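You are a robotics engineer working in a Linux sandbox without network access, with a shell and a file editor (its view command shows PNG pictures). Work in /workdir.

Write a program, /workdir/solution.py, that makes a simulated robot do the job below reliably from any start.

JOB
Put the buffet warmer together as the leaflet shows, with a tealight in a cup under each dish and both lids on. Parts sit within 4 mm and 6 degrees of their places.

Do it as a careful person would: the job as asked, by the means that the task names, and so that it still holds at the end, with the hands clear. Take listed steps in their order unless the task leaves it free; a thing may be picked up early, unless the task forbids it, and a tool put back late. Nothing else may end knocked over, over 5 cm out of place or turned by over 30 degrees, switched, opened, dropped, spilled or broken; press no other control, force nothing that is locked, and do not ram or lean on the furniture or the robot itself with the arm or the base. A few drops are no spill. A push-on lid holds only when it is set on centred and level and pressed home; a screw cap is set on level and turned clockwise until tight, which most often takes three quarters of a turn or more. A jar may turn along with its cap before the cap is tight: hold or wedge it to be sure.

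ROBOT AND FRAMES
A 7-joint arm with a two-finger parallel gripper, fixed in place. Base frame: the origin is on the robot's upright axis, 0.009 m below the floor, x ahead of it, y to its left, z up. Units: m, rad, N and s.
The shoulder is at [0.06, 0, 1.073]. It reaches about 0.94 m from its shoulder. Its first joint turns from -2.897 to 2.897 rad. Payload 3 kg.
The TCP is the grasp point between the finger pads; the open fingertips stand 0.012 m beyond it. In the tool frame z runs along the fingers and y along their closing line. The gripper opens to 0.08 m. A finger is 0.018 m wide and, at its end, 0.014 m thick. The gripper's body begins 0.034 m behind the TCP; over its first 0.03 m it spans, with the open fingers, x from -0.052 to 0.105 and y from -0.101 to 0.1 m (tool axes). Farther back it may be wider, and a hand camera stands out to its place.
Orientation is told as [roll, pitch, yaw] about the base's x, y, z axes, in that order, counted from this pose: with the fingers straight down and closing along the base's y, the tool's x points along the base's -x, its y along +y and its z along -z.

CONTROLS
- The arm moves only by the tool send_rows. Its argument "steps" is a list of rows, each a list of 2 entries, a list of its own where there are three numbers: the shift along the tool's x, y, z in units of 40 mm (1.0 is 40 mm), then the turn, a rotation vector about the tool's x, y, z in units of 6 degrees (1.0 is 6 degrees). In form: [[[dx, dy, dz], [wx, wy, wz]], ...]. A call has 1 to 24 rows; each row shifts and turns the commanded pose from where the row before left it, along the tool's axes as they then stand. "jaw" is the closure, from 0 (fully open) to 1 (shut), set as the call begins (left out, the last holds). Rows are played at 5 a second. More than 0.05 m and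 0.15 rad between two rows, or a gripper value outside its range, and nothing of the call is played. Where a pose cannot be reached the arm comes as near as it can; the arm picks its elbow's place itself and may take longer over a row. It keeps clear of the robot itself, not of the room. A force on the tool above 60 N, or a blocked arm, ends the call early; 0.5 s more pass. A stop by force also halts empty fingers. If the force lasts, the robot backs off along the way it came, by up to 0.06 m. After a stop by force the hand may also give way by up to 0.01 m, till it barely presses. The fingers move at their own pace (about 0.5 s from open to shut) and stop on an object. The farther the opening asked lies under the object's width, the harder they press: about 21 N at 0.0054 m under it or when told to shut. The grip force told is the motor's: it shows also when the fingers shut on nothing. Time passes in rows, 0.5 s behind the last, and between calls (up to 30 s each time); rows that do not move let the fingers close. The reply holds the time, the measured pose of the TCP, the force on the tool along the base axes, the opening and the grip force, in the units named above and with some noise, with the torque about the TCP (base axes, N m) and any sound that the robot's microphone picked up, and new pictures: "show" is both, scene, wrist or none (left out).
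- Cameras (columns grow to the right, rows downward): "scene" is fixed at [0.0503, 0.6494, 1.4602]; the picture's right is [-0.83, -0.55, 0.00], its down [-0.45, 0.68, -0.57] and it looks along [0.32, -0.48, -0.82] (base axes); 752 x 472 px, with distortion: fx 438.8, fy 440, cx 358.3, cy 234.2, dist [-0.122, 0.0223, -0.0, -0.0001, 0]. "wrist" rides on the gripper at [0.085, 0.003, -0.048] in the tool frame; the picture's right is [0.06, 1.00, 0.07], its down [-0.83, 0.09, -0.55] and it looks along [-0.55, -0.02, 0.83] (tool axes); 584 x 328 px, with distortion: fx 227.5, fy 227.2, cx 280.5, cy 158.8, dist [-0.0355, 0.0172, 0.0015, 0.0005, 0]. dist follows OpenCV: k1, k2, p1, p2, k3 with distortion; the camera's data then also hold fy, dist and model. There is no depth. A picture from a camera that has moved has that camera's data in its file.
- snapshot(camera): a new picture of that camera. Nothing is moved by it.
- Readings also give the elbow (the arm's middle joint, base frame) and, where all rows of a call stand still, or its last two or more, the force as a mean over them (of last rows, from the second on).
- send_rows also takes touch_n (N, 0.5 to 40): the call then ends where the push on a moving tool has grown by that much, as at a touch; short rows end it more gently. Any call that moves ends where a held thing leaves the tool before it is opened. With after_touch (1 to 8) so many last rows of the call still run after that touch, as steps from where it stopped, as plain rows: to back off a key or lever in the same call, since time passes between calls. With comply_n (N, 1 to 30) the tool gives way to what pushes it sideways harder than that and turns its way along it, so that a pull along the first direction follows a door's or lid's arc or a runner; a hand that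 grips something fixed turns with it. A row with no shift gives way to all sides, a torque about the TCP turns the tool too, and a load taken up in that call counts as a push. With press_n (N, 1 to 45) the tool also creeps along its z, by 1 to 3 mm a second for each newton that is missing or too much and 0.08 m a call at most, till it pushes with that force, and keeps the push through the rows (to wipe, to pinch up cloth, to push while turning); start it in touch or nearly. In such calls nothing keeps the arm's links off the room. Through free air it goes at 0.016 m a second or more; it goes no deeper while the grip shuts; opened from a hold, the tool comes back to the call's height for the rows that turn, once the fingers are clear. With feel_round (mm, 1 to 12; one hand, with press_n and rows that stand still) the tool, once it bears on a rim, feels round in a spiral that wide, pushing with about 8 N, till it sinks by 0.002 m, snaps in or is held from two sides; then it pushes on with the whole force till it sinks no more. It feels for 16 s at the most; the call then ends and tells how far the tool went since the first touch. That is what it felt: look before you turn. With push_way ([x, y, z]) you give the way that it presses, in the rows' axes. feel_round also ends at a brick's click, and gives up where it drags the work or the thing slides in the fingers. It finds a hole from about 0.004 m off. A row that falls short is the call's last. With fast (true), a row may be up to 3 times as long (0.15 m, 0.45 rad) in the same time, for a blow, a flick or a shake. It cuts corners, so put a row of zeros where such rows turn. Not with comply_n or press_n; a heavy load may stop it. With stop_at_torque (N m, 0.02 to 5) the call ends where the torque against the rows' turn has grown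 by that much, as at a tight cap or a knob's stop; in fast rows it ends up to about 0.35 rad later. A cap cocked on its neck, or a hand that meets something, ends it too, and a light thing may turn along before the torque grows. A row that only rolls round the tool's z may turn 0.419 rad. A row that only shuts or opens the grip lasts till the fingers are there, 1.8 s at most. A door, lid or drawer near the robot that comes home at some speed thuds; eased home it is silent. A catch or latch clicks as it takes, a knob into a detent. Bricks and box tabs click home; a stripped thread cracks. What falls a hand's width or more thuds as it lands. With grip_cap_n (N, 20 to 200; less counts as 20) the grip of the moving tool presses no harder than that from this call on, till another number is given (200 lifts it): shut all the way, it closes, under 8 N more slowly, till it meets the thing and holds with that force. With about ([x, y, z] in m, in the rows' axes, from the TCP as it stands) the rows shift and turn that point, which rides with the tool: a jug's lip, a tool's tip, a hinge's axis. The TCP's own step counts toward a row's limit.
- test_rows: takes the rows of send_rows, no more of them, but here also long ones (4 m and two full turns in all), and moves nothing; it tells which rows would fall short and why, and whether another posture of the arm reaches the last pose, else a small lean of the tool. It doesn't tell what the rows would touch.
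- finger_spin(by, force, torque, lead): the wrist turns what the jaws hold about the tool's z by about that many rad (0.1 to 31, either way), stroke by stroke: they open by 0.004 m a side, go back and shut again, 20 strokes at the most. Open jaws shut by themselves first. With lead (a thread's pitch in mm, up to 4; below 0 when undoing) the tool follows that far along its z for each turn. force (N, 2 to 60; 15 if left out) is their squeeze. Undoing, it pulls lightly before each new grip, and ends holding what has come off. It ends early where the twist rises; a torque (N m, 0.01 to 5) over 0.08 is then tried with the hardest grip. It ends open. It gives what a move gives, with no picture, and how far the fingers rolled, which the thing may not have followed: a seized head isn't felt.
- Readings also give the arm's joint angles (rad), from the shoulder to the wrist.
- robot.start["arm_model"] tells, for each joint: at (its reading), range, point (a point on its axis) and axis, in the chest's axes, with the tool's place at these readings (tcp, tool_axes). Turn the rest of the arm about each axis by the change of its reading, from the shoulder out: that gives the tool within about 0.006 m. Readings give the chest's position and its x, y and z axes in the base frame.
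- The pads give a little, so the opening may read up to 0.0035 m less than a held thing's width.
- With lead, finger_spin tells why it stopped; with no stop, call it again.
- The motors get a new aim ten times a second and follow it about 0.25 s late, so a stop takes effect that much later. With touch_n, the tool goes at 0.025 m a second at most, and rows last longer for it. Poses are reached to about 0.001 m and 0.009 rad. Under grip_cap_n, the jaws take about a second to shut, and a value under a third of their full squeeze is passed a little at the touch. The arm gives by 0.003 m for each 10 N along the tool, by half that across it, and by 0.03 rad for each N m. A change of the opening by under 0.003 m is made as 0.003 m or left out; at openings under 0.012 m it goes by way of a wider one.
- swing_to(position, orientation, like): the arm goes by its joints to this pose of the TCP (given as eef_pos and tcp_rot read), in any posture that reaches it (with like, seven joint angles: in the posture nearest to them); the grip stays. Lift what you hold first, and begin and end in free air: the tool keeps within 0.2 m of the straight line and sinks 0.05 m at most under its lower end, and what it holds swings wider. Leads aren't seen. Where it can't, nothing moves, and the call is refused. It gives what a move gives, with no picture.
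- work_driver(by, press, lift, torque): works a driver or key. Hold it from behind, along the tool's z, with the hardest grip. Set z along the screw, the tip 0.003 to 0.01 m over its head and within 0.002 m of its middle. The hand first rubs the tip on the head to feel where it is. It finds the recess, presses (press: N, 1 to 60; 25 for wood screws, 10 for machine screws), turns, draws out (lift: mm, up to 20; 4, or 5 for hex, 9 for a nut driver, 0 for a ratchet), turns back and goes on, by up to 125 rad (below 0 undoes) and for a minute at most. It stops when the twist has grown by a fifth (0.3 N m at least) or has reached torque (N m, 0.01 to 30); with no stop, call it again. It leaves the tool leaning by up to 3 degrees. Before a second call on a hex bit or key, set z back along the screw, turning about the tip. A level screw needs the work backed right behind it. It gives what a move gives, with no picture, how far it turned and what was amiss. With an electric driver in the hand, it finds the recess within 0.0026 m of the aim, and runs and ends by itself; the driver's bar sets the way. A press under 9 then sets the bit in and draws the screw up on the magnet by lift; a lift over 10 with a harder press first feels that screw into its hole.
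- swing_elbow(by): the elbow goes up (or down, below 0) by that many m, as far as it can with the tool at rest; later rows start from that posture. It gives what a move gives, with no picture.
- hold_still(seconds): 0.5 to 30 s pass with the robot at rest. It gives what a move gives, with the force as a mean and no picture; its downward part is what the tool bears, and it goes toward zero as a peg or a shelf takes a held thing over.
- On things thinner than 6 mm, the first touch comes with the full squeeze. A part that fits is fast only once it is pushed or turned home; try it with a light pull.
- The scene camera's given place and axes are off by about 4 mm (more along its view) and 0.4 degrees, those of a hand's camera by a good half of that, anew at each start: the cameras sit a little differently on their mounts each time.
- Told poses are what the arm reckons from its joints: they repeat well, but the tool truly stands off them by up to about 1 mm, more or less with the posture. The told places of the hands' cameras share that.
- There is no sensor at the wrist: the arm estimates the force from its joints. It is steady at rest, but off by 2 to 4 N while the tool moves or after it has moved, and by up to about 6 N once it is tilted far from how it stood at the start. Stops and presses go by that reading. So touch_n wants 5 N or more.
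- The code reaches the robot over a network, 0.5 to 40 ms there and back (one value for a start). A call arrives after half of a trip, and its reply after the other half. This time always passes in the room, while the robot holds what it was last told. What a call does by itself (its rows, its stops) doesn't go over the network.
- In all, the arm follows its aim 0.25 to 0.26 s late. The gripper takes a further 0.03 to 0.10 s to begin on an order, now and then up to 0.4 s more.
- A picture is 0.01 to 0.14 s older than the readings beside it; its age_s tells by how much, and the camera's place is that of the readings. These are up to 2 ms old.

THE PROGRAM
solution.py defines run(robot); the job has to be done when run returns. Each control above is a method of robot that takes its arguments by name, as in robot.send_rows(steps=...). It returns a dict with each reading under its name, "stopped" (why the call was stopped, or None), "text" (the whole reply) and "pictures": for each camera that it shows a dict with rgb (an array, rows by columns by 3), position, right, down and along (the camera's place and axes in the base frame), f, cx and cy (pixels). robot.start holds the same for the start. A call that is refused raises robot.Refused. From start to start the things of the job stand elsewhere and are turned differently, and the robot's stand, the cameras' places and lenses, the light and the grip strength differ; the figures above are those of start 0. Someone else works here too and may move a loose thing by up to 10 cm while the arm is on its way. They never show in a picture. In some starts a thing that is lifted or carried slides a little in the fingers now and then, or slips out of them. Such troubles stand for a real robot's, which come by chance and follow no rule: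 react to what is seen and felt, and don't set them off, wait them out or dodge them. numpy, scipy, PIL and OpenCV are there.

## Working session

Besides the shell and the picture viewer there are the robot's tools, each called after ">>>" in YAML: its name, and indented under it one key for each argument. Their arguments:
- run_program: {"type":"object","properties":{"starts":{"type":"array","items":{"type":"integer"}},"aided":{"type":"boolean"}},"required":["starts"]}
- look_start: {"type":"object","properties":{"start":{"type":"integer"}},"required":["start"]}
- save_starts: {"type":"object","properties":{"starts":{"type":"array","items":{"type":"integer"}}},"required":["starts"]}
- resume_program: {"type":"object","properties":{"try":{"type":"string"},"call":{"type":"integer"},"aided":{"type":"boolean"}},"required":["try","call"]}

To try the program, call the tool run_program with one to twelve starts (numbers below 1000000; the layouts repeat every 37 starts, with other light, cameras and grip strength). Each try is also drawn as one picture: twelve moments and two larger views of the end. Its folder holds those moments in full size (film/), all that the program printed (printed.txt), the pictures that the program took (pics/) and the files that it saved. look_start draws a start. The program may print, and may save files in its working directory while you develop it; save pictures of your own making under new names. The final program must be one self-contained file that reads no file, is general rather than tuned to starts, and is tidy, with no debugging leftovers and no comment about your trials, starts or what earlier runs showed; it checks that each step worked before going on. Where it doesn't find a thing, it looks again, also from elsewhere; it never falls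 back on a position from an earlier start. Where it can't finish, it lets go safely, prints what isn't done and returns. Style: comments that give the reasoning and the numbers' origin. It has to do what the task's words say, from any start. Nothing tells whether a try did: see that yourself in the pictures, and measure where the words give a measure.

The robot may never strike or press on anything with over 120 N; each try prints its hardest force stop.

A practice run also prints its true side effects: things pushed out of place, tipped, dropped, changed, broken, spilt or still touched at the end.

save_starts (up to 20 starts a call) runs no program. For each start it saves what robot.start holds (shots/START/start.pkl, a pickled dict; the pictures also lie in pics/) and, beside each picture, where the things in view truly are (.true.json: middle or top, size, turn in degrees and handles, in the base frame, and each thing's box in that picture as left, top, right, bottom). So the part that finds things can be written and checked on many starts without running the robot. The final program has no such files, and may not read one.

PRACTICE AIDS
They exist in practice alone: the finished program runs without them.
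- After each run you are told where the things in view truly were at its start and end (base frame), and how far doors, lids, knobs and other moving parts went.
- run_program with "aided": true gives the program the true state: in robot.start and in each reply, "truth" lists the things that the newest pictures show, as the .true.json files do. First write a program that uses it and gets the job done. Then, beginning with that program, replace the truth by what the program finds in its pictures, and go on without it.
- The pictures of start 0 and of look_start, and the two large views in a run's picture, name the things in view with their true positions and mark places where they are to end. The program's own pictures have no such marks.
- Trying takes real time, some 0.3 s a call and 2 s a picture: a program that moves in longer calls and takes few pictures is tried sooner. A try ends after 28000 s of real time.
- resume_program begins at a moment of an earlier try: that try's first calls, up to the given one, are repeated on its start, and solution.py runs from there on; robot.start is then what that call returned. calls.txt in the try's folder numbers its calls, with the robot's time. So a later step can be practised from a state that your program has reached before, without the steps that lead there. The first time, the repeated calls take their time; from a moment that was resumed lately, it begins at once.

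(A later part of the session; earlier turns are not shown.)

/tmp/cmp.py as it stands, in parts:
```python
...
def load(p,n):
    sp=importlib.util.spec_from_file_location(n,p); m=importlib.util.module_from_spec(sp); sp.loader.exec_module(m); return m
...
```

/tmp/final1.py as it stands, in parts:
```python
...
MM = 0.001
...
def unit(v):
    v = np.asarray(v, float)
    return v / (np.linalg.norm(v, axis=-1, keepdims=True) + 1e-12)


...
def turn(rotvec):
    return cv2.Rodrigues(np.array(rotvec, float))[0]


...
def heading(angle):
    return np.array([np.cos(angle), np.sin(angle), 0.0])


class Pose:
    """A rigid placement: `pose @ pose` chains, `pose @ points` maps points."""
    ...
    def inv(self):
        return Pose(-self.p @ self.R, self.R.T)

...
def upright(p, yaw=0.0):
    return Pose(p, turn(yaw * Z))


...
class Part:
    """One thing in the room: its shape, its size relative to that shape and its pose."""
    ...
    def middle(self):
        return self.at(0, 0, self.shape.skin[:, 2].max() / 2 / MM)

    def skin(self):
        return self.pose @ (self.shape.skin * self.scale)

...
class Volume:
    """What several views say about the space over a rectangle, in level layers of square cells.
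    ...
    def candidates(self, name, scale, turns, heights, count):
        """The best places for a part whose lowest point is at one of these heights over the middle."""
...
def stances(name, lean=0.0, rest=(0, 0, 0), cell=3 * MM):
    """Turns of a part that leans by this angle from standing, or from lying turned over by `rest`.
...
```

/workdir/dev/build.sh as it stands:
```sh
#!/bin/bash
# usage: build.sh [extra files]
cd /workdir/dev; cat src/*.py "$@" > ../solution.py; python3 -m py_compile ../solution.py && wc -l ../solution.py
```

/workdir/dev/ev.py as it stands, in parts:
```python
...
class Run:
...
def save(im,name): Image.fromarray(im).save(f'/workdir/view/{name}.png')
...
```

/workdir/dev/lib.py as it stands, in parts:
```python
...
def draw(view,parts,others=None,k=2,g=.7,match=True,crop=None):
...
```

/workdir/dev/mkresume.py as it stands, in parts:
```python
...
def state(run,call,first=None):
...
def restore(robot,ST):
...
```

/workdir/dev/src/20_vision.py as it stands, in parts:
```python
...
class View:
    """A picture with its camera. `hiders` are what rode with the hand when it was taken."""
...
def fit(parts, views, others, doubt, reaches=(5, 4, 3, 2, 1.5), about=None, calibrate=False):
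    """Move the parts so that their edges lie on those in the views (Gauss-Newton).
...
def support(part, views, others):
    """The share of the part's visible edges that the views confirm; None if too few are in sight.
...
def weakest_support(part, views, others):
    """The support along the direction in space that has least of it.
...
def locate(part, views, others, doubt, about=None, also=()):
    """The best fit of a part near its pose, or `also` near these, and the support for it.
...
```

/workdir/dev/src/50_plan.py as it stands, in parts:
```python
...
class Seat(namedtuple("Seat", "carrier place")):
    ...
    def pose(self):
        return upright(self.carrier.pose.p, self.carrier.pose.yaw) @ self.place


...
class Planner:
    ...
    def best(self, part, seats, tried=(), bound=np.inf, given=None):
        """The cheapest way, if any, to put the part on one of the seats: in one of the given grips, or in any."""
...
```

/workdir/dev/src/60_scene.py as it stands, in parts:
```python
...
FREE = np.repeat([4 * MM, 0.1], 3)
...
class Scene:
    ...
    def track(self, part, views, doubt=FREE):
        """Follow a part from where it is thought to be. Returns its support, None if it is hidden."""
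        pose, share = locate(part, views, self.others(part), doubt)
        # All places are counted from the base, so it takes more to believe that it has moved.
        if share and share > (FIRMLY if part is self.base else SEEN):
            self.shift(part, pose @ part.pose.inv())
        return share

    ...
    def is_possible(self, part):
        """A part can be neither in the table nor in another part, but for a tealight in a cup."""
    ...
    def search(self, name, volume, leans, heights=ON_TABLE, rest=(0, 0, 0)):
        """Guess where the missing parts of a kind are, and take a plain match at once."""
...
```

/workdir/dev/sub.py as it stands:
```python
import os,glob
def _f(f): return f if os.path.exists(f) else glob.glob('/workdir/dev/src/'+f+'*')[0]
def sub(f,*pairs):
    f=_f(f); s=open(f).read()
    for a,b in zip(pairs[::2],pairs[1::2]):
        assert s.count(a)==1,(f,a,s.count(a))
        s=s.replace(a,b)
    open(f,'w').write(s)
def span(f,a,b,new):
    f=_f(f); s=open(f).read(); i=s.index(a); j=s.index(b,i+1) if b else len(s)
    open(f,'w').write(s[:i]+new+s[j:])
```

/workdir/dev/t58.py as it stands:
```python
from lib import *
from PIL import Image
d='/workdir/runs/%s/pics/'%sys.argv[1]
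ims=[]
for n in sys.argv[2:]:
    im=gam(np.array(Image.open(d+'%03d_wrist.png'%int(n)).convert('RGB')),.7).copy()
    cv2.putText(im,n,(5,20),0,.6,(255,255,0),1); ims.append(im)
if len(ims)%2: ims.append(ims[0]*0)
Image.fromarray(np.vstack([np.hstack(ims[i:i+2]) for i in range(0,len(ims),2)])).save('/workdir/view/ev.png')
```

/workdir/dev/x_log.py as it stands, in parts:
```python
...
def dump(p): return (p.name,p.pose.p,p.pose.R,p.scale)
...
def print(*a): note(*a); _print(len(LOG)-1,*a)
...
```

```bash
cd /workdir/dev; cat src/20_vision.py; sed -n '/^class Part/,$p' src/10_shapes.py; sed -n '/^def dish/,/^def lid/p' src/10_shapes.py
```

```text
# ------------------------------------------------------------------ seeing

# Lightness and two colour differences. The steel frame is often as light as the table,
# so colour counts for more than it would in plain RGB.
OPPONENT = np.array([[0.33, 0.34, 0.33], [1.0, -1.0, 0.0], [0.3, 0.3, -0.6]], np.float32)


class Mount:
    """How a camera truly sits against its told pose, in the camera's own axes."""

    def __init__(self, doubt_m, doubt_rad):
        self.error = np.zeros(6)
        self.doubt = np.repeat([doubt_m, doubt_rad], 3)


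class View:
    """A picture with its camera. `hiders` are what rode with the hand when it was taken."""

    def __init__(self, picture, mount, hiders=()):
        self.rgb = np.asarray(picture["rgb"], np.uint8)
        self.image = cv2.GaussianBlur(self.rgb.astype(np.float32) @ OPPONENT.T, (0, 0), 0.6)
        axes = np.column_stack([picture["right"], picture["down"], picture["along"]])
        self.told = Pose(picture["position"], Rotation.from_matrix(axes).as_matrix())
        self.focal = np.array([picture["f"], picture.get("fy", picture["f"])])
        self.centre = np.array([picture["cx"], picture["cy"]])
        self.dist = np.array(picture.get("dist", np.zeros(5)), float)
        self.size = np.array(self.rgb.shape[1::-1])
        self.mount = mount
        self.hiders = list(hiders)

    @property
    def pose(self):
        return self.told @ Pose(self.mount.error[:3], turn(self.mount.error[3:]))

    def project(self, points):
        """Pixels of these points; far outside the picture for what the lens cannot see."""
        local = self.pose.inv() @ points
        depth = np.maximum(local[..., 2], 1e-4)
        x, y = local[..., 0] / depth, local[..., 1] / depth
        r2 = x * x + y * y
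        k1, k2, p1, p2, k3 = self.dist
        gain = 1 + r2 * (k1 + r2 * (k2 + r2 * k3))
        bent = np.stack([x * gain + 2 * p1 * x * y + p2 * (r2 + 2 * x * x),
                         y * gain + 2 * p2 * x * y + p1 * (r2 + 2 * y * y)], -1)
        # Well beyond the picture's corners the distortion formula folds back.
        bent[r2 > 1.5 * np.sum((self.size / 2 / self.focal) ** 2)] = -9
        return bent * self.focal + self.centre

    def inside(self, pixels, border=2):
        return ((pixels >= border) & (pixels <= self.size - 1 - border)).all(-1)

    def sample(self, pixels, image=None, mode=cv2.INTER_LINEAR):
        image = self.image if image is None else image
        return cv2.remap(image, pixels.astype(np.float32), None, mode, borderMode=cv2.BORDER_REPLICATE)

    @cached_property
    def cues(self):
        """For each pixel: the edge through it (a complex number at twice its angle) and darkness."""
        slope = (cv2.Sobel(self.image, -1, 1, 0) + 1j * cv2.Sobel(self.image, -1, 0, 1)) / 4
        light = self.image[..., 0]
        edge = np.sum(slope ** 2, -1) / (light + 30) ** 2
        # Faint and strong edges count alike, down to twice the grain's slope of about 0.015.
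        edge /= cv2.GaussianBlur(np.abs(edge), (0, 0), 1.5) + 0.03 ** 2
        dark = np.clip(2 - 2.5 * self.rgb.max(-1) / np.percentile(self.rgb.max(-1), 70), -0.5, 0.5)
        return cv2.GaussianBlur(np.dstack([edge.real, edge.imag, dark]).astype(np.float32), (0, 0), 1.1)


class Sighting:
    """The edge samples of one part that one view shows, and the edges found beside them."""

    def __init__(self, part, view, others):
        self.part, self.view = part, view
        edges, R, eye = part.shape.edges, part.pose.R, view.pose.p
        points = part.pose @ (edges[:, PLACE] * part.scale)
        face, side = edges[:, FACE] @ R.T, edges[:, SIDE] @ R.T
        face_seen = np.sum(face * (eye - points), 1) > 0
        side_seen = np.sum(side * (eye - points), 1) > 0
        close_up = (face_seen | side_seen) & (norm(part.middle() - eye) < 0.145)
        outline = face_seen != side_seen
        keep = np.choose(edges[:, KIND].astype(int), (face_seen, outline, close_up, outline & (part.pose.tilt > 0.3)))
        keep = np.flatnonzero(keep & view.inside(view.project(points), 4))
        keep = keep[~part.blocks(points[keep], eye, -0.2 * MM)]
        for other in list(others) + view.hiders:
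            if other is not part and len(keep):
                keep = keep[~other.blocks(points[keep], eye, 1.5 * MM)]
        self.index = keep
        # A light face stands out only while it is turned up to the room's lamps.
        self.tone = np.where((edges[keep, SHADE] > 0) & (face[keep, 2] < 0.5), 0, edges[keep, SHADE]).astype(int)
        # Beyond a silhouette lies the way of both normals; beyond a crease, that of the side.
        self.outward = edges[keep, SIDE] + edges[keep, FACE] * outline[keep, None]
        rays = unit(points[keep] - eye)
        self.on_dark = np.zeros(len(keep), bool)
        for other in others:
            if other is not part and other.name in ("panel", "base") and len(keep):
                self.on_dark |= other.blocks(points[keep], points[keep] + 0.4 * rays, 1.5 * MM)
        self.on_dark &= self.tone < 0
        # The lamps shine on a panel that lies flat, so that it may be lighter than its own shadow.
        self.shade = np.where(self.on_dark | is_flat(part), 0, self.tone)

    def points(self):
        return self.part.pose @ (self.part.shape.edges[self.index, PLACE] * self.part.scale)

    def match(self, reach):
        """Look up to `reach` pixels to each side of every sample for the edge that it stands for."""
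        view, points, R = self.view, self.points(), self.part.pose.R
        pixels = view.project(points)
        along = view.project(points + 1e-4 * self.part.shape.edges[self.index, ALONG] @ R.T) - pixels
        # An edge that points at the camera is crowded into few pixels and counts for less.
        self.worth = np.clip(norm(along) * 50 / 4, 0.05, 1)
        along = unit(along)
        # The true edges are rounded, so from close by they may lie 0.6 mm off the model's.
        self.slack = np.maximum(0.9, 0.6 * MM * view.focal[0] / norm(points - view.pose.p))
        across = along[:, ::-1] * (1, -1)
        outward = view.project(points + 1e-4 * self.outward @ R.T) - pixels
        across *= np.where(np.sum(across * outward, 1) < 0, -1, 1)[:, None]
        steps = np.arange(-reach - 1, reach + 1.01, 0.5)
        line = pixels[:, None] + steps[:, None] * across[:, None]
        profile = sum(view.sample(line + k * along[:, None], mode=cv2.INTER_CUBIC) for k in (-1.3, 0, 1.3)) / 3
        slope = profile[:, 2:] - profile[:, :-2]
        strength = norm(slope) / (profile[..., 0].mean(1, keepdims=True) + 30)
        strength[slope[..., 0] * self.shade[:, None] > 0] = 0
        left, mid, right = strength[:, :-2], strength[:, 1:-1], strength[:, 2:]
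        steps = steps[2:-2]
        merit = np.sqrt(np.minimum(mid, 0.1)) * np.exp(-0.5 * (steps / (0.8 * reach)) ** 2)
        merit[(mid < left) | (mid <= right)] = 0
        best = np.arange(len(mid)), merit.argmax(1)
        a, b, c = left[best], mid[best], right[best]
        self.miss = steps[best[1]] + 0.25 * np.clip((c - a) / (2 * b - a - c + 1e-9), -1, 1)
        self.strength = np.where(merit[best] > 0, b, 0)
        self.across = across
        self.found = pixels + self.miss[:, None] * across
        # Grain makes slopes of about 0.01 a pixel; true edges reach 0.03 and more.
        self.sure = np.clip((self.strength - 0.008) / 0.022, 0, 1)

    def votes(self):
        """How much each sample counts, and how much of that the picture confirms."""
        self.match(2.5)
        worth = self.worth * np.where(self.on_dark, 0.3, 1)
        return worth, worth * self.sure * np.clip(1.5 - np.abs(self.miss) / self.slack, 0, 1)

    def residuals(self):
        """Pixels by which each sample misses its edge, and their change with its place."""
        points = self.points()
        pixels = self.view.project(points[:, None] + 1e-5 * np.vstack([np.zeros(3), np.eye(3)]))
        miss = np.sum((pixels - self.found[:, None]) * self.across[:, None], -1)
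        return points, miss[:, 0], (miss[:, 1:] - miss[:, :1]) / 1e-5


def sight(parts, views, others):
    found = [Sighting(part, view, others) for part in parts for view in views]
    return [s for s in found if len(s.index) >= 6]


def fit(parts, views, others, doubt, reaches=(5, 4, 3, 2, 1.5), about=None, calibrate=False):
    """Move the parts so that their edges lie on those in the views (Gauss-Newton).

    `doubt` holds how far each of the six coordinates may be off at the outset: shift and turn
    in base axes, or in the frame `about`. With `calibrate`, the parts' common size and the
    camera's mounting are fitted along with them.
    """
    count, mount = 6 * len(parts), views[0].mount
    stiffness = np.r_[np.resize(doubt, count), 0.05, mount.doubt] ** -2.0
    drift = np.r_[np.zeros(count + 1), mount.error]
    size = count + 7 if calibrate else count
    for k, reach in enumerate(reaches):
        if k % 2 == 0:
            sightings = sight(parts, views, others)
        for s in sightings:
            s.match(reach)
        for _ in range(2):
            normal, pull = np.diag(stiffness), stiffness * drift
            for s in sightings:
                points, miss, slope = s.residuals()
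                pivot, eye = about or Pose(s.part.pose.p), s.view.pose
                arm = points - pivot.p
                jacobian = np.hstack([slope @ pivot.R, np.cross(arm, slope) @ pivot.R,
                                      np.sum(slope * arm, 1, keepdims=True),
                                      -slope @ eye.R, -np.cross(points - eye.p, slope) @ eye.R])
                # Edges are found to about half a pixel; strays fade out by the square.
                weight = s.sure * s.worth / (1 + (miss / (0.2 * reach ** 1.7 + 0.3)) ** 2) ** 2 / 0.5 ** 2
                where = np.r_[6 * parts.index(s.part) + np.arange(6), count + np.arange(7)]
                normal[np.ix_(where, where)] += jacobian.T @ (jacobian * weight[:, None])
                pull[where] += jacobian.T @ (weight * miss)
            step = -np.linalg.solve(normal[:size, :size], pull[:size])
            drift[:size] += step
            for part, move in zip(parts, step[:count].reshape(-1, 6)):
                pivot = about or Pose(part.pose.p)
                part.pose = part.pose.turned(pivot.R @ move[3:], pivot.p).shifted(pivot.R @ move[:3])
                part.scale *= 1 + (step[count] if calibrate else 0)
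            mount.error = drift[count + 1:].copy()


def support(part, views, others):
    """The share of the part's visible edges that the views confirm; None if too few are in sight.

    Dark, light and plain edges count alike, so that a dish cannot pass for a lid without a knob.
    """
    hits, total = np.zeros((2, 3))
    for s in sight([part], views, others):
        worth, confirmed = s.votes()
        hits += np.bincount(s.tone + 1, confirmed, 3)
        total += np.bincount(s.tone + 1, worth, 3)
    if total.sum() < 12:
        return None
    return float(np.average(hits / (total + 1), weights=np.minimum(total, 20)))


def weakest_support(part, views, others):
    """The support along the direction in space that has least of it.

    Straight edges in the room can bear out the long sides of an outline, but not its ends;
    and a chance match in a single view bears out no depth.
    """
    hits, total = np.zeros((3, 3)), 4 * np.eye(3)
    for s in sight([part], views, others):
        worth, confirmed = s.votes()
        ways = unit(s.residuals()[2])
        hits += ways.T * confirmed @ ways
        total += ways.T * worth @ ways
    return eigh(hits, total)[0][0]


def locate(part, views, others, doubt, about=None, also=()):
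    """The best fit of a part near its pose, or `also` near these, and the support for it.

    Rims have two edges a few millimetres apart, and a fit may take one for the other. So unless
    it is plainly right it is begun anew from either side, and has to do clearly better there.
    """
    about = about or upright(part.pose.p, part.pose.yaw)
    # Starts that move no edge by a millimetre, 50 mm from the pivot, would end the same.
    nudges = 0.75 * np.diag(doubt)[doubt * np.repeat([1, 0.05], 3) > MM]
    best, pose = 0.0, part.pose
    starts = [about @ Pose(nudge[:3], turn(nudge[3:])) @ about.inv() @ part.pose for nudge in (*nudges, *-nudges)]
    for start in (part.pose, *starts, *also):
        trial = part.moved_to(start)
        fit([trial], views, others, doubt, about=about)
        share = support(trial, views, others)
        if share is None and start is part.pose and not also:
            return part.pose, None
        if (share or 0) > best + 0.04:
            best, pose = share, trial.pose
        if best > 0.85:
            break
    return pose, best


def locate_edge_on(panel, view, others, hand, also):
    """The pose of a panel in the hand. Seen edge-on, it hardly shows how far it has slid down.

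    So the starts keep their heights, and are rated more strictly than by `support`: half by
    silhouettes that fit to 0.4 pixels, and half by creases that stand well out of the grain.
    """
    best, pose = 0.0, panel.pose
    for start in (panel.pose, *also):
        trial = panel.moved_to(start)
        fit([trial], [view], others, (MM, 0.3 * MM, 0.2 * MM, 0.003, 0.02, 0.001), about=hand)
        for s in sight([trial], [view], others):
            crease = panel.shape.edges[s.index, KIND] == CLOSE_UP
            worth = s.votes()[0] * s.slack * ~crease
            sharp = s.sure * np.exp(-0.5 * (s.miss / 0.4) ** 2)
            plain = np.clip((s.strength - 0.008) / 0.08, 0, 1) * np.clip(1.5 - np.abs(s.miss) / s.slack, 0, 1)
            merit = (sharp @ worth / (worth.sum() + 1) + plain @ crease / (crease.sum() + 1)) / 2
            # A true slide gains 0.2 to 0.3 by this measure, a chance match up to 0.06.
            merit -= 0.12 * (start is not panel.pose)
            if merit > best:
                best, pose = merit, trial.pose
    return pose


# What marks a round part's top, a cup's inside or a wick: the radius and height (mm) of a disc round it, and
# the contrast that parts it from a bare foot 0.21 m away. A foot gives half of that, a mark three times it.
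MARKS = {"cup": (18, CUP.top, 0.09), "tealight": (7, TEALIGHT.top + 2.5, 0.042)}


def relief(part, views, others):
    """How plainly the best of the views shows the mark on a round part's top; 1 if none can tell."""
    radius, height, parting = MARKS[part.name]
    disc = lattice(np.arange(-15, 16), np.arange(-15, 16), 0) / (15 * MM)
    disc = disc[norm(disc) < 1]
    points = part.pose @ ((disc * radius + height * Z) * MM * part.scale)
    smooth = np.polynomial.polynomial.polyvander2d(disc[:, 0], disc[:, 1], (2, 2))
    contrasts = []
    for view in views:
        eye, pixels = view.pose.p, view.project(points)
        ray = eye - points.mean(0)
        # A cup counts as solid, though a wick can be seen a little below its rim.
        hidden = any(other.blocks(points + 6 * MM * unit(ray), eye, MM).any() for other in others + view.hiders)
        if unit(ray) @ part.pose.R[:, 2] > 0.3 and view.inside(pixels).all() and not hidden:
            light = view.sample(pixels[None], cv2.GaussianBlur(view.image[..., 0], (0, 0), 0.7))[0]
            marks = smooth @ np.linalg.lstsq(smooth, light, rcond=None)[0] - light
            # Unlike the grain, a wick fades with distance.
            contrasts.append(np.ptp(marks) / (light.mean() + 30) * norm(ray) / 0.21)
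    return max(contrasts, default=parting) / parting


class Part:
    """One thing in the room: its shape, its size relative to that shape and its pose."""

    def __init__(self, name, pose, scale=1.0):
        self.name = name
        self.shape = SHAPES[name]
        self.pose = pose
        self.scale = scale
        self.seat = None        # where it has been seen to sit in the warmer
        self.doubtful = False   # it was taken only for want of a better match

    def at(self, *local_mm):
        return self.pose @ (np.array(local_mm) * MM * self.scale)

    def moved_to(self, pose):
        return Part(self.name, pose, self.scale)

    def middle(self):
        return self.at(0, 0, self.shape.skin[:, 2].max() / 2 / MM)

    def skin(self):
        return self.pose @ (self.shape.skin * self.scale)

    def foot(self):
        return self.skin()[:, 2].min()

    def top(self):
        return self.skin()[:, 2].max()

    def lies_under(self, others):
        """The share of the part that has one of the others over it."""
        skin = self.skin()
        return np.any([other.blocks(skin, skin + Z, 0) for other in others], 0).mean()

    def blocks(self, starts, ends, margin):
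        """Which of these stretches of sight pass through the part, grown by the margin?"""
        into = self.pose.inv()
        normals, offsets = self.shape.planes[:, :3], self.shape.planes[:, 3] * self.scale - margin
        outside = (into @ starts) @ normals.T + offsets
        rate = ((ends - starts) @ into.R.T) @ normals.T
        rate[np.abs(rate) < 1e-9] = 1e-9
        cross = -outside / rate
        enter = np.maximum.reduceat(np.where(rate < 0, cross, 0), self.shape.first_plane, axis=1)
        leave = np.minimum.reduceat(np.where(rate > 0, cross, 1), self.shape.first_plane, axis=1)
        return (np.minimum(leave, 1) > np.maximum(enter, 0)).any(1)


def is_flat(part):
    """Is it a panel that lies within 25 degrees of flat on its face?"""
    return part.name == "panel" and abs(part.pose.R[2, 1]) > 0.9


def dish_shape():
    shape = Shape("dish", np.pi)
    under, rim = shape.prism(rounded(*DISH.rim), DISH.under_rim, DISH.top)
    shape.loop(rim)
    shape.loop(under[::-1], face=-Z, kind=SILHOUETTE)
    foot, mouth = at_height(rounded(*DISH.floor), 0), at_height(rounded(*DISH.mouth), DISH.top)
    shape.loop(mouth, hole=True)
    shape.solid(foot, mouth)
    shape.loop(foot[::-1], face=-Z, kind=SILHOUETTE)
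    return shape


def lid_shape():
```

```bash
cd /workdir/dev; cat > t72.py <<'E'
from mkresume import *
import time
ST=state('060_start2001',333); R=Run('060_start2001')
b=restore(types.SimpleNamespace(start=R.LOG[333][2]),ST); s=b.scene; arm=b.arm
p0=R.LOG[0][2]['pictures']['wrist']; cam=R.pose(0).inv()@Pose(p0['position'],np.column_stack([p0['right'],p0['down'],p0['along']]))
def raw(run,n):
    p=json.load(open('/workdir/runs/%s/pics/%03d_wrist.json'%(run,n))); p['rgb']=np.array(Image.open('/workdir/runs/%s/pics/%03d_wrist.png'%(run,n)).convert('RGB'))
    v=View(p,s.mount); h=v.told@cam.inv(); v.hiders=[Part('finger',h@upright(side*.04*Y,yaw)) for side,yaw in ((1,0),(-1,np.pi))]; return v
V=[raw('058_start2001',n) for n in (361,363,366,368)]
def show(P):
    ims=[draw(v,P,s.parts,k=1.2) for v in V]; save(np.vstack([np.hstack(ims[:2]),np.hstack(ims[2:])]),'ev')
if __name__=='__main__':
    for p in s.parts: print(p.name,p.middle(),s.track(p,V),p.middle())
    s.loose=[p for p in s.loose if p.name!='dish']
    spot=np.r_[.33,.66,s.table]
    vol=Volume(V,upright(spot),(.22,.22),6*MM); best=[]
    for lean in np.arange(0,3.15,.2):
        t=time.time(); st=stances('dish',lean,cell=9*MM); C=vol.candidates('dish',s.scale,st,np.arange(0,.05,.006),6); t=time.time()-t
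        out=[]
        for sc,p in C:
            fit([p],V,s.parts,FREE*2,(9,7,5,4,3,2)); sh=support(p,V,s.parts) or 0; out.append((round(sh,2),round(float(sc),2),p.middle().round(3).tolist(),round(p.pose.tilt,2),s.is_possible(p))); best.append((sh,p))
        print('%.1f'%lean,len(st),'%.1fs'%t,sorted(out)[::-1][:2])
    best.sort(key=lambda e:-e[0]); show([best[0][1]])
E
python3 t72.py
```

```text
base [0.5261 0.4686 0.7536] 0.7361996153374168 [0.5256 0.4684 0.754 ]
cup [0.5469 0.4165 0.757 ] 0.8343177696021659 [0.5481 0.416  0.7575]
cup [0.502  0.5218 0.758 ] 0.8548493634059886 [0.5032 0.5218 0.757 ]
tealight [0.5491 0.4159 0.7654] 0.9337673870844955 [0.5477 0.4153 0.7659]
tealight [0.5016 0.5215 0.7648] 0.9527623938051321 [0.5032 0.5207 0.7657]
panel [0.5725 0.3565 0.8027] 0.9623537749422997 [0.5732 0.3573 0.8029]
panel [0.4787 0.5797 0.8043] 0.883261672272835 [0.4776 0.5805 0.8037]
frame [0.5252 0.4678 0.8617] 0.9249108895831324 [0.5251 0.4687 0.8621]
dish [0.2343 0.7662 0.7731] 0.2883053290841213 [0.2343 0.7662 0.7731]
dish [0.3503 0.6839 0.7734] 0.3545376987668106 [0.3503 0.6839 0.7734]
lid [0.1259 0.6664 0.7648] 0.808511070374197 [0.1256 0.6669 0.7645]
lid [0.2363 0.5816 0.7649] 0.8226254785805601 [0.2363 0.5817 0.7652]
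0.0 18 0.2s [(0.68, 0.29, [0.343, 0.672, 0.774], 0.01, np.True_), (0.34, 0.23, [0.49, 0.513, 0.822], 0.24, np.True_)]
0.2 126 0.3s [(0.39, 0.26, [0.337, 0.672, 0.784], 0.25, np.True_), (0.33, 0.19, [0.182, 0.648, 0.778], 0.21, np.True_)]
0.4 252 0.7s [(0.41, 0.25, [0.519, 0.512, 0.813], 0.44, np.True_), (0.39, 0.27, [0.339, 0.67, 0.795], 0.43, np.True_)]
0.6 360 1.0s [(0.34, 0.21, [0.308, 0.656, 0.797], 0.58, np.True_), (0.33, 0.24, [0.345, 0.676, 0.793], 0.61, np.True_)]
0.8 450 1.1s [(0.48, 0.4, [0.507, 0.498, 0.797], 0.88, np.True_), (0.42, 0.38, [0.238, 0.753, 0.787], 0.81, np.True_)]
1.0 522 1.2s [(0.46, 0.38, [0.231, 0.749, 0.805], 1.03, np.True_), (0.41, 0.38, [0.182, 0.727, 0.782], 0.86, np.True_)]
1.2 576 1.9s [(0.42, 0.42, [0.155, 0.549, 0.786], 1.1, np.False_), (0.36, 0.43, [0.492, 0.515, 0.812], 1.21, np.True_)]
1.4 612 1.9s [(0.4, 0.44, [0.154, 0.697, 0.8], 1.24, np.True_), (0.36, 0.45, [0.146, 0.455, 0.805], 1.36, np.True_)]
1.6 630 1.8s [(0.39, 0.45, [0.481, 0.538, 0.828], 1.62, np.True_), (0.37, 0.43, [0.497, 0.577, 0.79], 1.6, np.False_)]
1.8 612 1.9s [(0.4, 0.41, [0.161, 0.61, 0.85], 1.85, np.True_), (0.37, 0.41, [0.475, 0.538, 0.833], 1.78, np.True_)]
2.0 576 1.8s [(0.32, 0.42, [0.136, 0.527, 0.824], 1.98, np.True_), (0.32, 0.39, [0.17, 0.598, 0.858], 1.98, np.True_)]
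2.2 504 0.9s [(0.45, 0.42, [0.476, 0.536, 0.816], 2.17, np.True_), (0.42, 0.38, [0.193, 0.551, 0.843], 2.31, np.True_)]
2.4 432 1.1s [(0.41, 0.35, [0.237, 0.586, 0.809], 2.51, np.True_), (0.37, 0.35, [0.196, 0.456, 0.86], 2.56, np.True_)]
2.6 324 0.8s [(0.58, 0.23, [0.355, 0.685, 0.796], 2.58, np.True_), (0.46, 0.18, [0.308, 0.651, 0.819], 2.65, np.True_)]
2.8 216 0.5s [(0.54, 0.24, [0.347, 0.683, 0.789], 2.77, np.True_), (0.46, 0.23, [0.498, 0.523, 0.833], 2.83, np.True_)]
3.0 90 0.2s [(0.76, 0.19, [0.512, 0.528, 0.826], 3.13, np.True_), (0.75, 0.18, [0.522, 0.506, 0.826], 3.11, np.True_)]
```

View /workdir/view/ev.png

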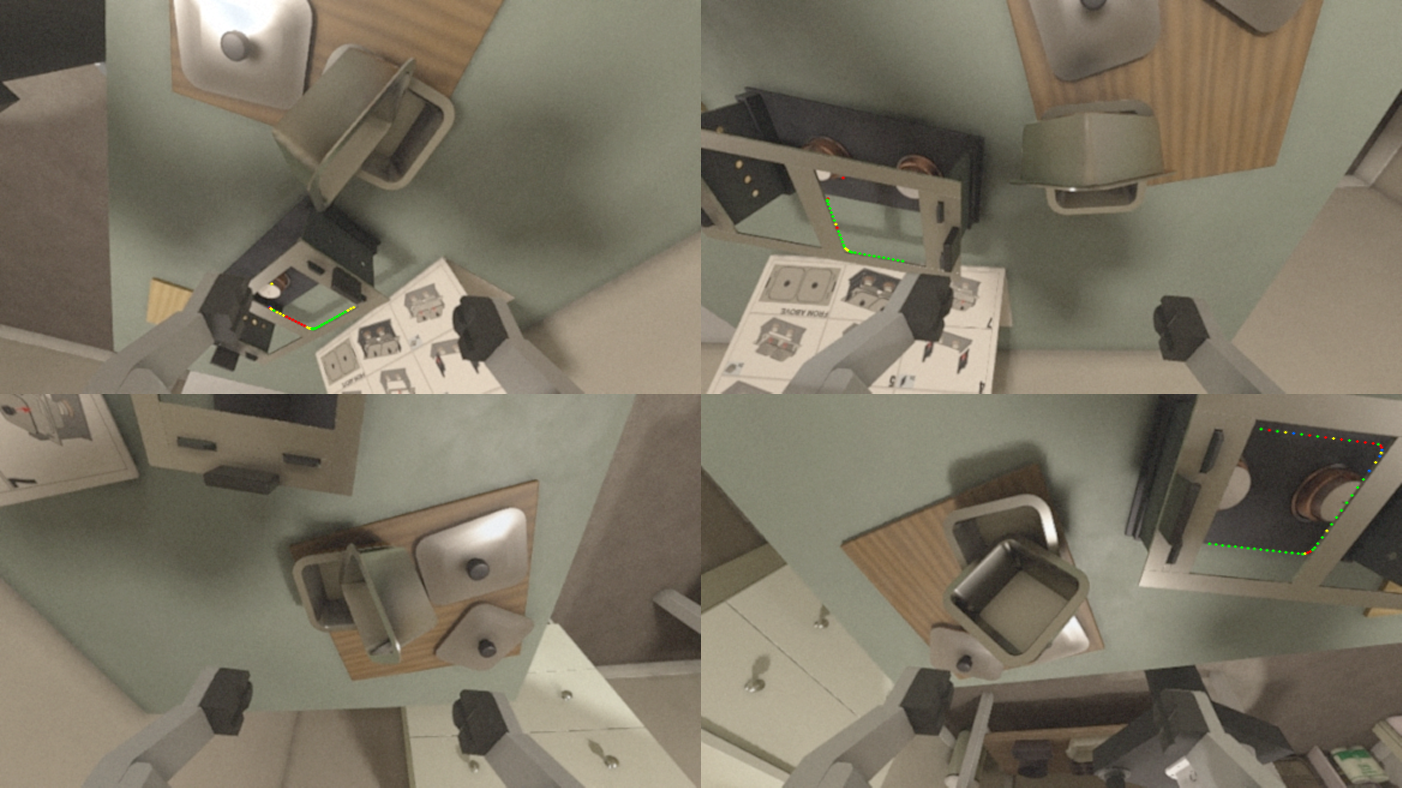

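```bash
cd /workdir/dev; cp -r src src_058plus; cat > e.py <<'E'
from sub import sub
sub('30','''        self.views, self.middle, self.cell = views, middle, cell
''','''        self.views, self.middle, self.cell = views, middle, cell
        self.rise = cell * middle.R[:, 2]
''','self.grid + k * self.cell * Z','self.grid + k * self.rise',
'''            skin = shape.skin @ turns[t].T * scale
            foot = np.r_[skin[:, :2].mean(0), skin[:, 2].min()]
            pose = Pose(self.grid[row, column] + k * self.cell * Z - foot, turns[t])
''','''            skin = shape.skin @ turns[t].T @ self.middle.R * scale
            foot = self.middle.R @ np.r_[skin[:, :2].mean(0), skin[:, 2].min()]
            pose = Pose(self.grid[row, column] + k * self.rise - foot, turns[t])
''','in level layers of square cells','in layers of square cells')
E
python3 e.py; ./build.sh; cat > t73.py <<'E'
from t72 import *
s.loose=[p for p in s.loose if p.name!='dish']
spot=np.r_[.36,.63,s.table]; best=[]; cell=float(sys.argv[1])*MM; step=float(sys.argv[2])
t=time.time()
for lean in np.arange(.65,2,step):
    n=int(2*np.pi*np.sin(lean)/step)+1
    for k in range(n):
        T=turn(lean*heading(2*np.pi*k/n))
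        vol=Volume(V,Pose(spot+.09*Z,T),(.16,.16),cell)
        best+=vol.candidates('dish',s.scale,[T@R for R in stances('dish',cell=1.5*cell)],np.arange(-.12,.07,cell),2)
print(time.time()-t,len(best)); best.sort(key=lambda e:-e[0]); out=[]
for i,(sc,p) in enumerate(best[:60]):
    fit([p],V,s.parts,FREE*2,(9,7,5,4,3,2)); sh=support(p,V,s.parts) or 0; out.append((round(sh,2),i,round(float(sc),2),p.middle().round(3).tolist(),round(p.pose.tilt,2),bool(s.is_possible(p)),round(weakest_support(p,V,s.parts),2),p))
out.sort(key=lambda e:-e[0])
for o in out[:10]: print(o[:-1])
show([out[0][-1]]); pickle.dump((out[0][-1].pose.p,out[0][-1].pose.R),open('/tmp/dish.pkl','wb'))
E
python3 t73.py 5 0.25
```

```text
2174 ../solution.py
33.39039850234985 268
(0.58, 17, 0.24, [0.327, 0.656, 0.809], 1.96, False, np.float64(0.31))
(0.52, 5, 0.26, [0.261, 0.649, 0.751], 1.89, False, np.float64(0.32))
(0.48, 1, 0.28, [0.326, 0.647, 0.818], 1.13, True, np.float64(0.36))
(0.46, 33, 0.23, [0.346, 0.685, 0.746], 1.9, False, np.float64(0.32))
(0.46, 44, 0.22, [0.36, 0.686, 0.748], 0.62, False, np.float64(0.36))
(0.45, 2, 0.27, [0.384, 0.698, 0.734], 0.91, False, np.float64(0.39))
(0.45, 3, 0.27, [0.372, 0.695, 0.761], 0.72, False, np.float64(0.42))
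(0.45, 18, 0.24, [0.289, 0.679, 0.783], 1.67, False, np.float64(0.14))
(0.44, 16, 0.24, [0.399, 0.71, 0.741], 1.39, False, np.float64(0.4))
(0.44, 54, 0.22, [0.363, 0.702, 0.723], 2.01, False, np.float64(0.36))
```

View /workdir/view/ev.png

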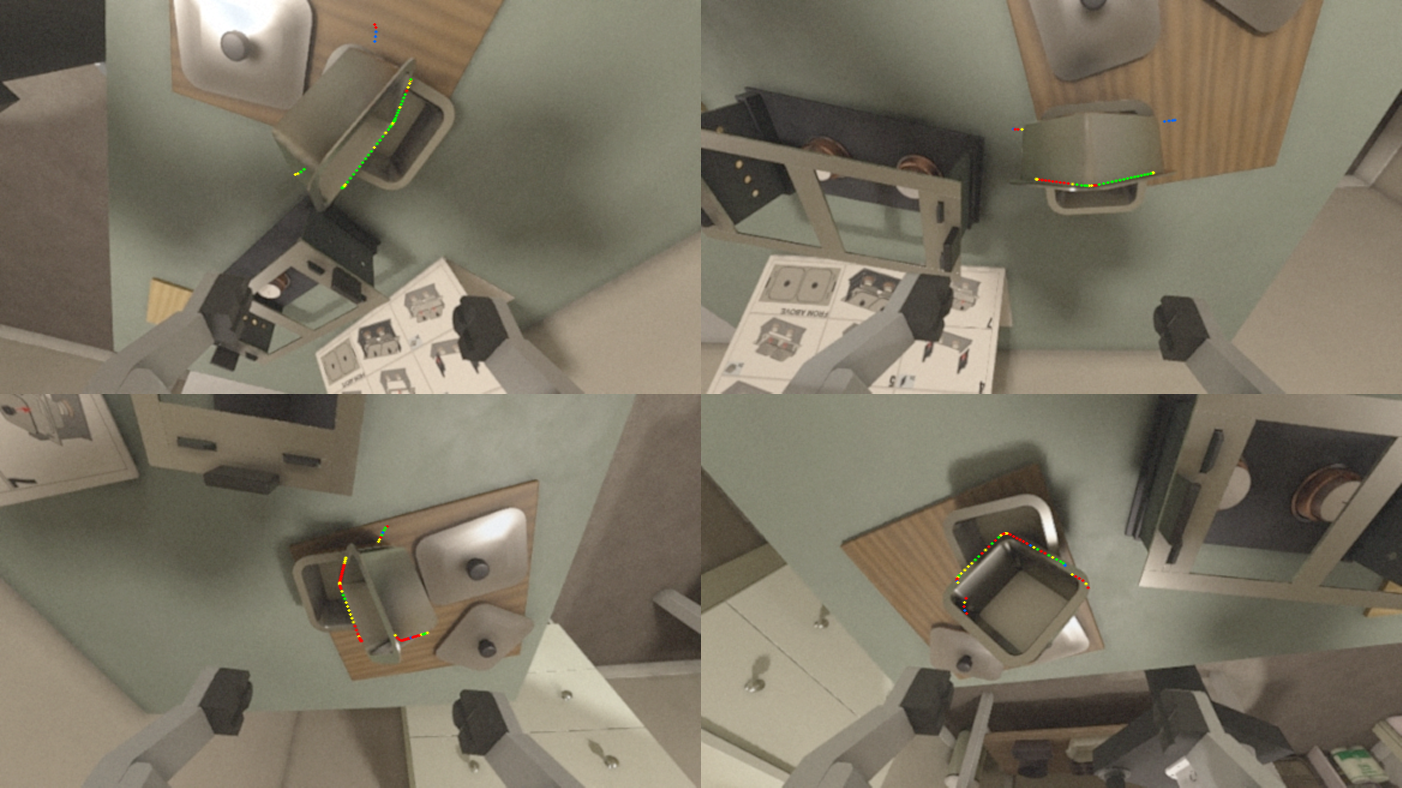

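```bash
cd /workdir/dev; cat > t73.py <<'E'
from t72 import *
s.loose=[p for p in s.loose if p.name!='dish']
spot=np.r_[.36,.63,s.table]; best=[]; cell=float(sys.argv[1])*MM; step=float(sys.argv[2])
t=time.time()
for lean in np.arange(.65,2,step):
    n=int(2*np.pi*np.sin(lean)/step)+1
    for k in range(n):
        T=turn(lean*heading(2*np.pi*k/n)); mid=Pose(spot+.09*Z,T)
        W=[v for v in V if unit(mid.inv()@v.pose.p)[2]>float(sys.argv[3])]
        if not W: continue
        vol=Volume(W,mid,(.16,.16),cell)
        best+=vol.candidates('dish',s.scale,[T@R for R in stances('dish',cell=cell)],np.arange(-.12,.07,cell),3)
print(time.time()-t,len(best)); best=[e for e in best if e[1].foot()>s.table-.01]; best.sort(key=lambda e:-e[0]); out=[]
for i,(sc,p) in enumerate(best[:20]):
    fit([p],V,s.parts,FREE*2,(9,7,5,4,3,2)); p.pose,sh=locate(p,V,s.parts,2*FREE); out.append((round(sh or 0,2),i,round(float(sc),2),p.middle().round(3).tolist(),round(p.pose.tilt,2),bool(s.is_possible(p)),round(weakest_support(p,V,s.parts),2),p))
out.sort(key=lambda e:-e[0]); print(time.time()-t)
for o in out[:8]: print(o[:-1])
show([out[0][-1]]); pickle.dump((out[0][-1].pose.p,out[0][-1].pose.R),open('/tmp/dish.pkl','wb'))
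E
python3 t73.py 5 0.25 -1 & python3 t73.py 4 0.2 0 > /tmp/o2; wait; cat /tmp/o2
```

```text
46.524373054504395 402
60.4427535533905
(0.52, 0, 0.29, [0.325, 0.646, 0.826], 1.15, True, np.float64(0.38))
(0.41, 12, 0.22, [0.332, 0.664, 0.828], 1.64, True, np.float64(0.34))
(0.41, 17, 0.21, [0.337, 0.648, 0.8], 1.93, False, np.float64(0.27))
(0.4, 6, 0.24, [0.315, 0.649, 0.803], 0.63, True, np.float64(0.35))
(0.38, 3, 0.24, [0.357, 0.673, 0.834], 2.08, True, np.float64(0.24))
(0.38, 7, 0.24, [0.307, 0.646, 0.804], 0.89, True, np.float64(0.3))
(0.38, 16, 0.21, [0.282, 0.658, 0.78], 0.63, True, np.float64(0.31))
(0.37, 1, 0.26, [0.34, 0.671, 0.807], 0.65, True, np.float64(0.31))
108.11081624031067 591
121.56592202186584
(0.75, 2, 0.33, [0.323, 0.648, 0.827], 1.15, True, np.float64(0.68))
(0.46, 0, 0.36, [0.327, 0.641, 0.841], 1.41, True, np.float64(0.39))
(0.45, 4, 0.3, [0.297, 0.641, 0.795], 1.36, False, np.float64(0.33))
(0.43, 14, 0.27, [0.281, 0.647, 0.805], 1.39, True, np.float64(0.3))
(0.42, 15, 0.27, [0.335, 0.553, 0.877], 1.82, True, np.float64(0.29))
(0.42, 17, 0.26, [0.302, 0.647, 0.799], 1.34, False, np.float64(0.31))
(0.41, 3, 0.31, [0.374, 0.682, 0.811], 1.64, True, np.float64(0.27))
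(0.41, 5, 0.3, [0.303, 0.635, 0.802], 1.23, True, np.float64(0.34))
```

View /workdir/view/ev.png

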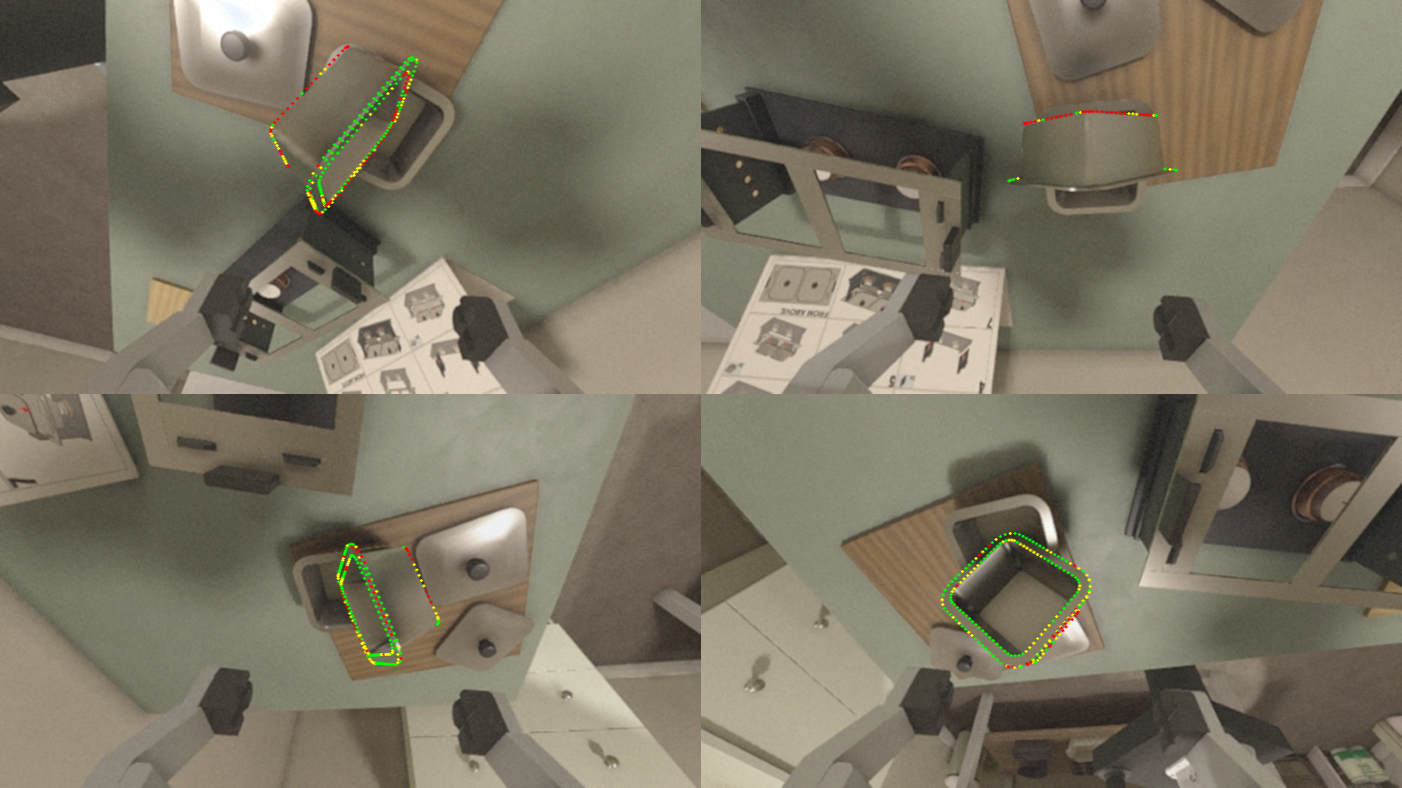

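```bash
cd /workdir/dev; cat > t74.py <<'E'
import glob,re,collections
C=collections.defaultdict(list); n=0
for f in sorted(glob.glob('/workdir/runs/*/notes.txt')):
    L=open(f).read().split('\n')
    if not any(' survey ' in l for l in L): continue
    n+=1; part=None
    for i,l in enumerate(L):
        m=re.search(r'PICK (\w+)',l)
        if m: part=m.group(1)
        if 'slipped out' in l:
            nx=[x for x in L[i:] if 'stock: missing' in x][:1]
            C[part].append(f.split('/')[3].replace('_start',':')+('(%s)'%','.join(re.findall(r'tilt [\d.]+/(\d+)',nx[0])) if nx else '')+('' if any('is complete' in x for x in L) else 'FAIL'))
print(n)
for k,v in C.items(): print(k,len(v),' '.join(v))
E
python3 t74.py; for r in 35 36; do ls ../runs/058_start$r/pics | grep png | sed 's/_wrist.png//' | tr '\n' ' ' | cut -c 200-; echo; done
```

```text
143
panel 23 011:9()FAIL 014:11()FAIL 028:45() 028:45(90) 028:45(90) 028:45(90) 028:45(90) 028:45(90) 028:45(90) 028:45(90) 031:81(78)FAIL 031:87(0) 033:111(4) 033:89(79) 033:93(95)FAIL 036:119(90,84)FAIL 036:119(84)FAIL 036:119()FAIL 036:119(90)FAIL 036:119(90)FAIL 036:120(0) 044:129(0) 049:25()
cup 21 012:17() 012:5() 012:5() 020:15(13) 020:53(0,7) 020:55(0)FAIL 028:45(0,6,0) 028:74(0,0)FAIL 031:78(0) 031:85(0) 033:111(0,0) 033:88(0) 033:93(0,0,0,16)FAIL 036:121(0) 036:121(12) 036:121(8) 044:128(0) 044:128() 044:149(0) 044:151(0) 044:152(4)
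tealight 8 012:17() 012:19()FAIL 014:19() 028:74(180)FAIL 033:89(0) 036:119(0)FAIL 056:23(0) 060:2001(90)
lid 5 014:6() 028:41(0) 031:86(0) 031:86(0) 033:89(0)
dish 7 020:37(8) 020:53(6) 031:83(0) 031:83(0) 033:88(0) 036:118()FAIL 044:149(7)
frame 3 020:42(0,0)FAIL 028:45(0) 056:1025(0)
37 241 243 247 252 257 271 273 276 278 282 284 288 297 300 307 316 324 331 342 350 361 363 365 367 370 372 377 395 397 401 403 407 412 415 420 426 428 431 433 437 443 447 457 460 464 466 470 480 485 498 500 503 505 509 520 522 526 528 532 539 543 551 553 557 559 564 569 573 585 587 589 591 

43 245 248 250 255 265 272 275 287 289 291 293 297 318 320 324 326 330 341 344 351 358 365 374 381 394 403 406 408 410 413 415 419 439 441 444 446 451 457 460 464 471 473 477 479 483 493 497 506 508 511 513 517 523 527 540 542 546 549 553 559 563 570 572 577 580 584 594 598 611 613 615 617 
```

```bash
cd /workdir/dev; python3 t58.py 058_start35 297 300 307 342 350 361 377 395 
```

```text
(no output)
```

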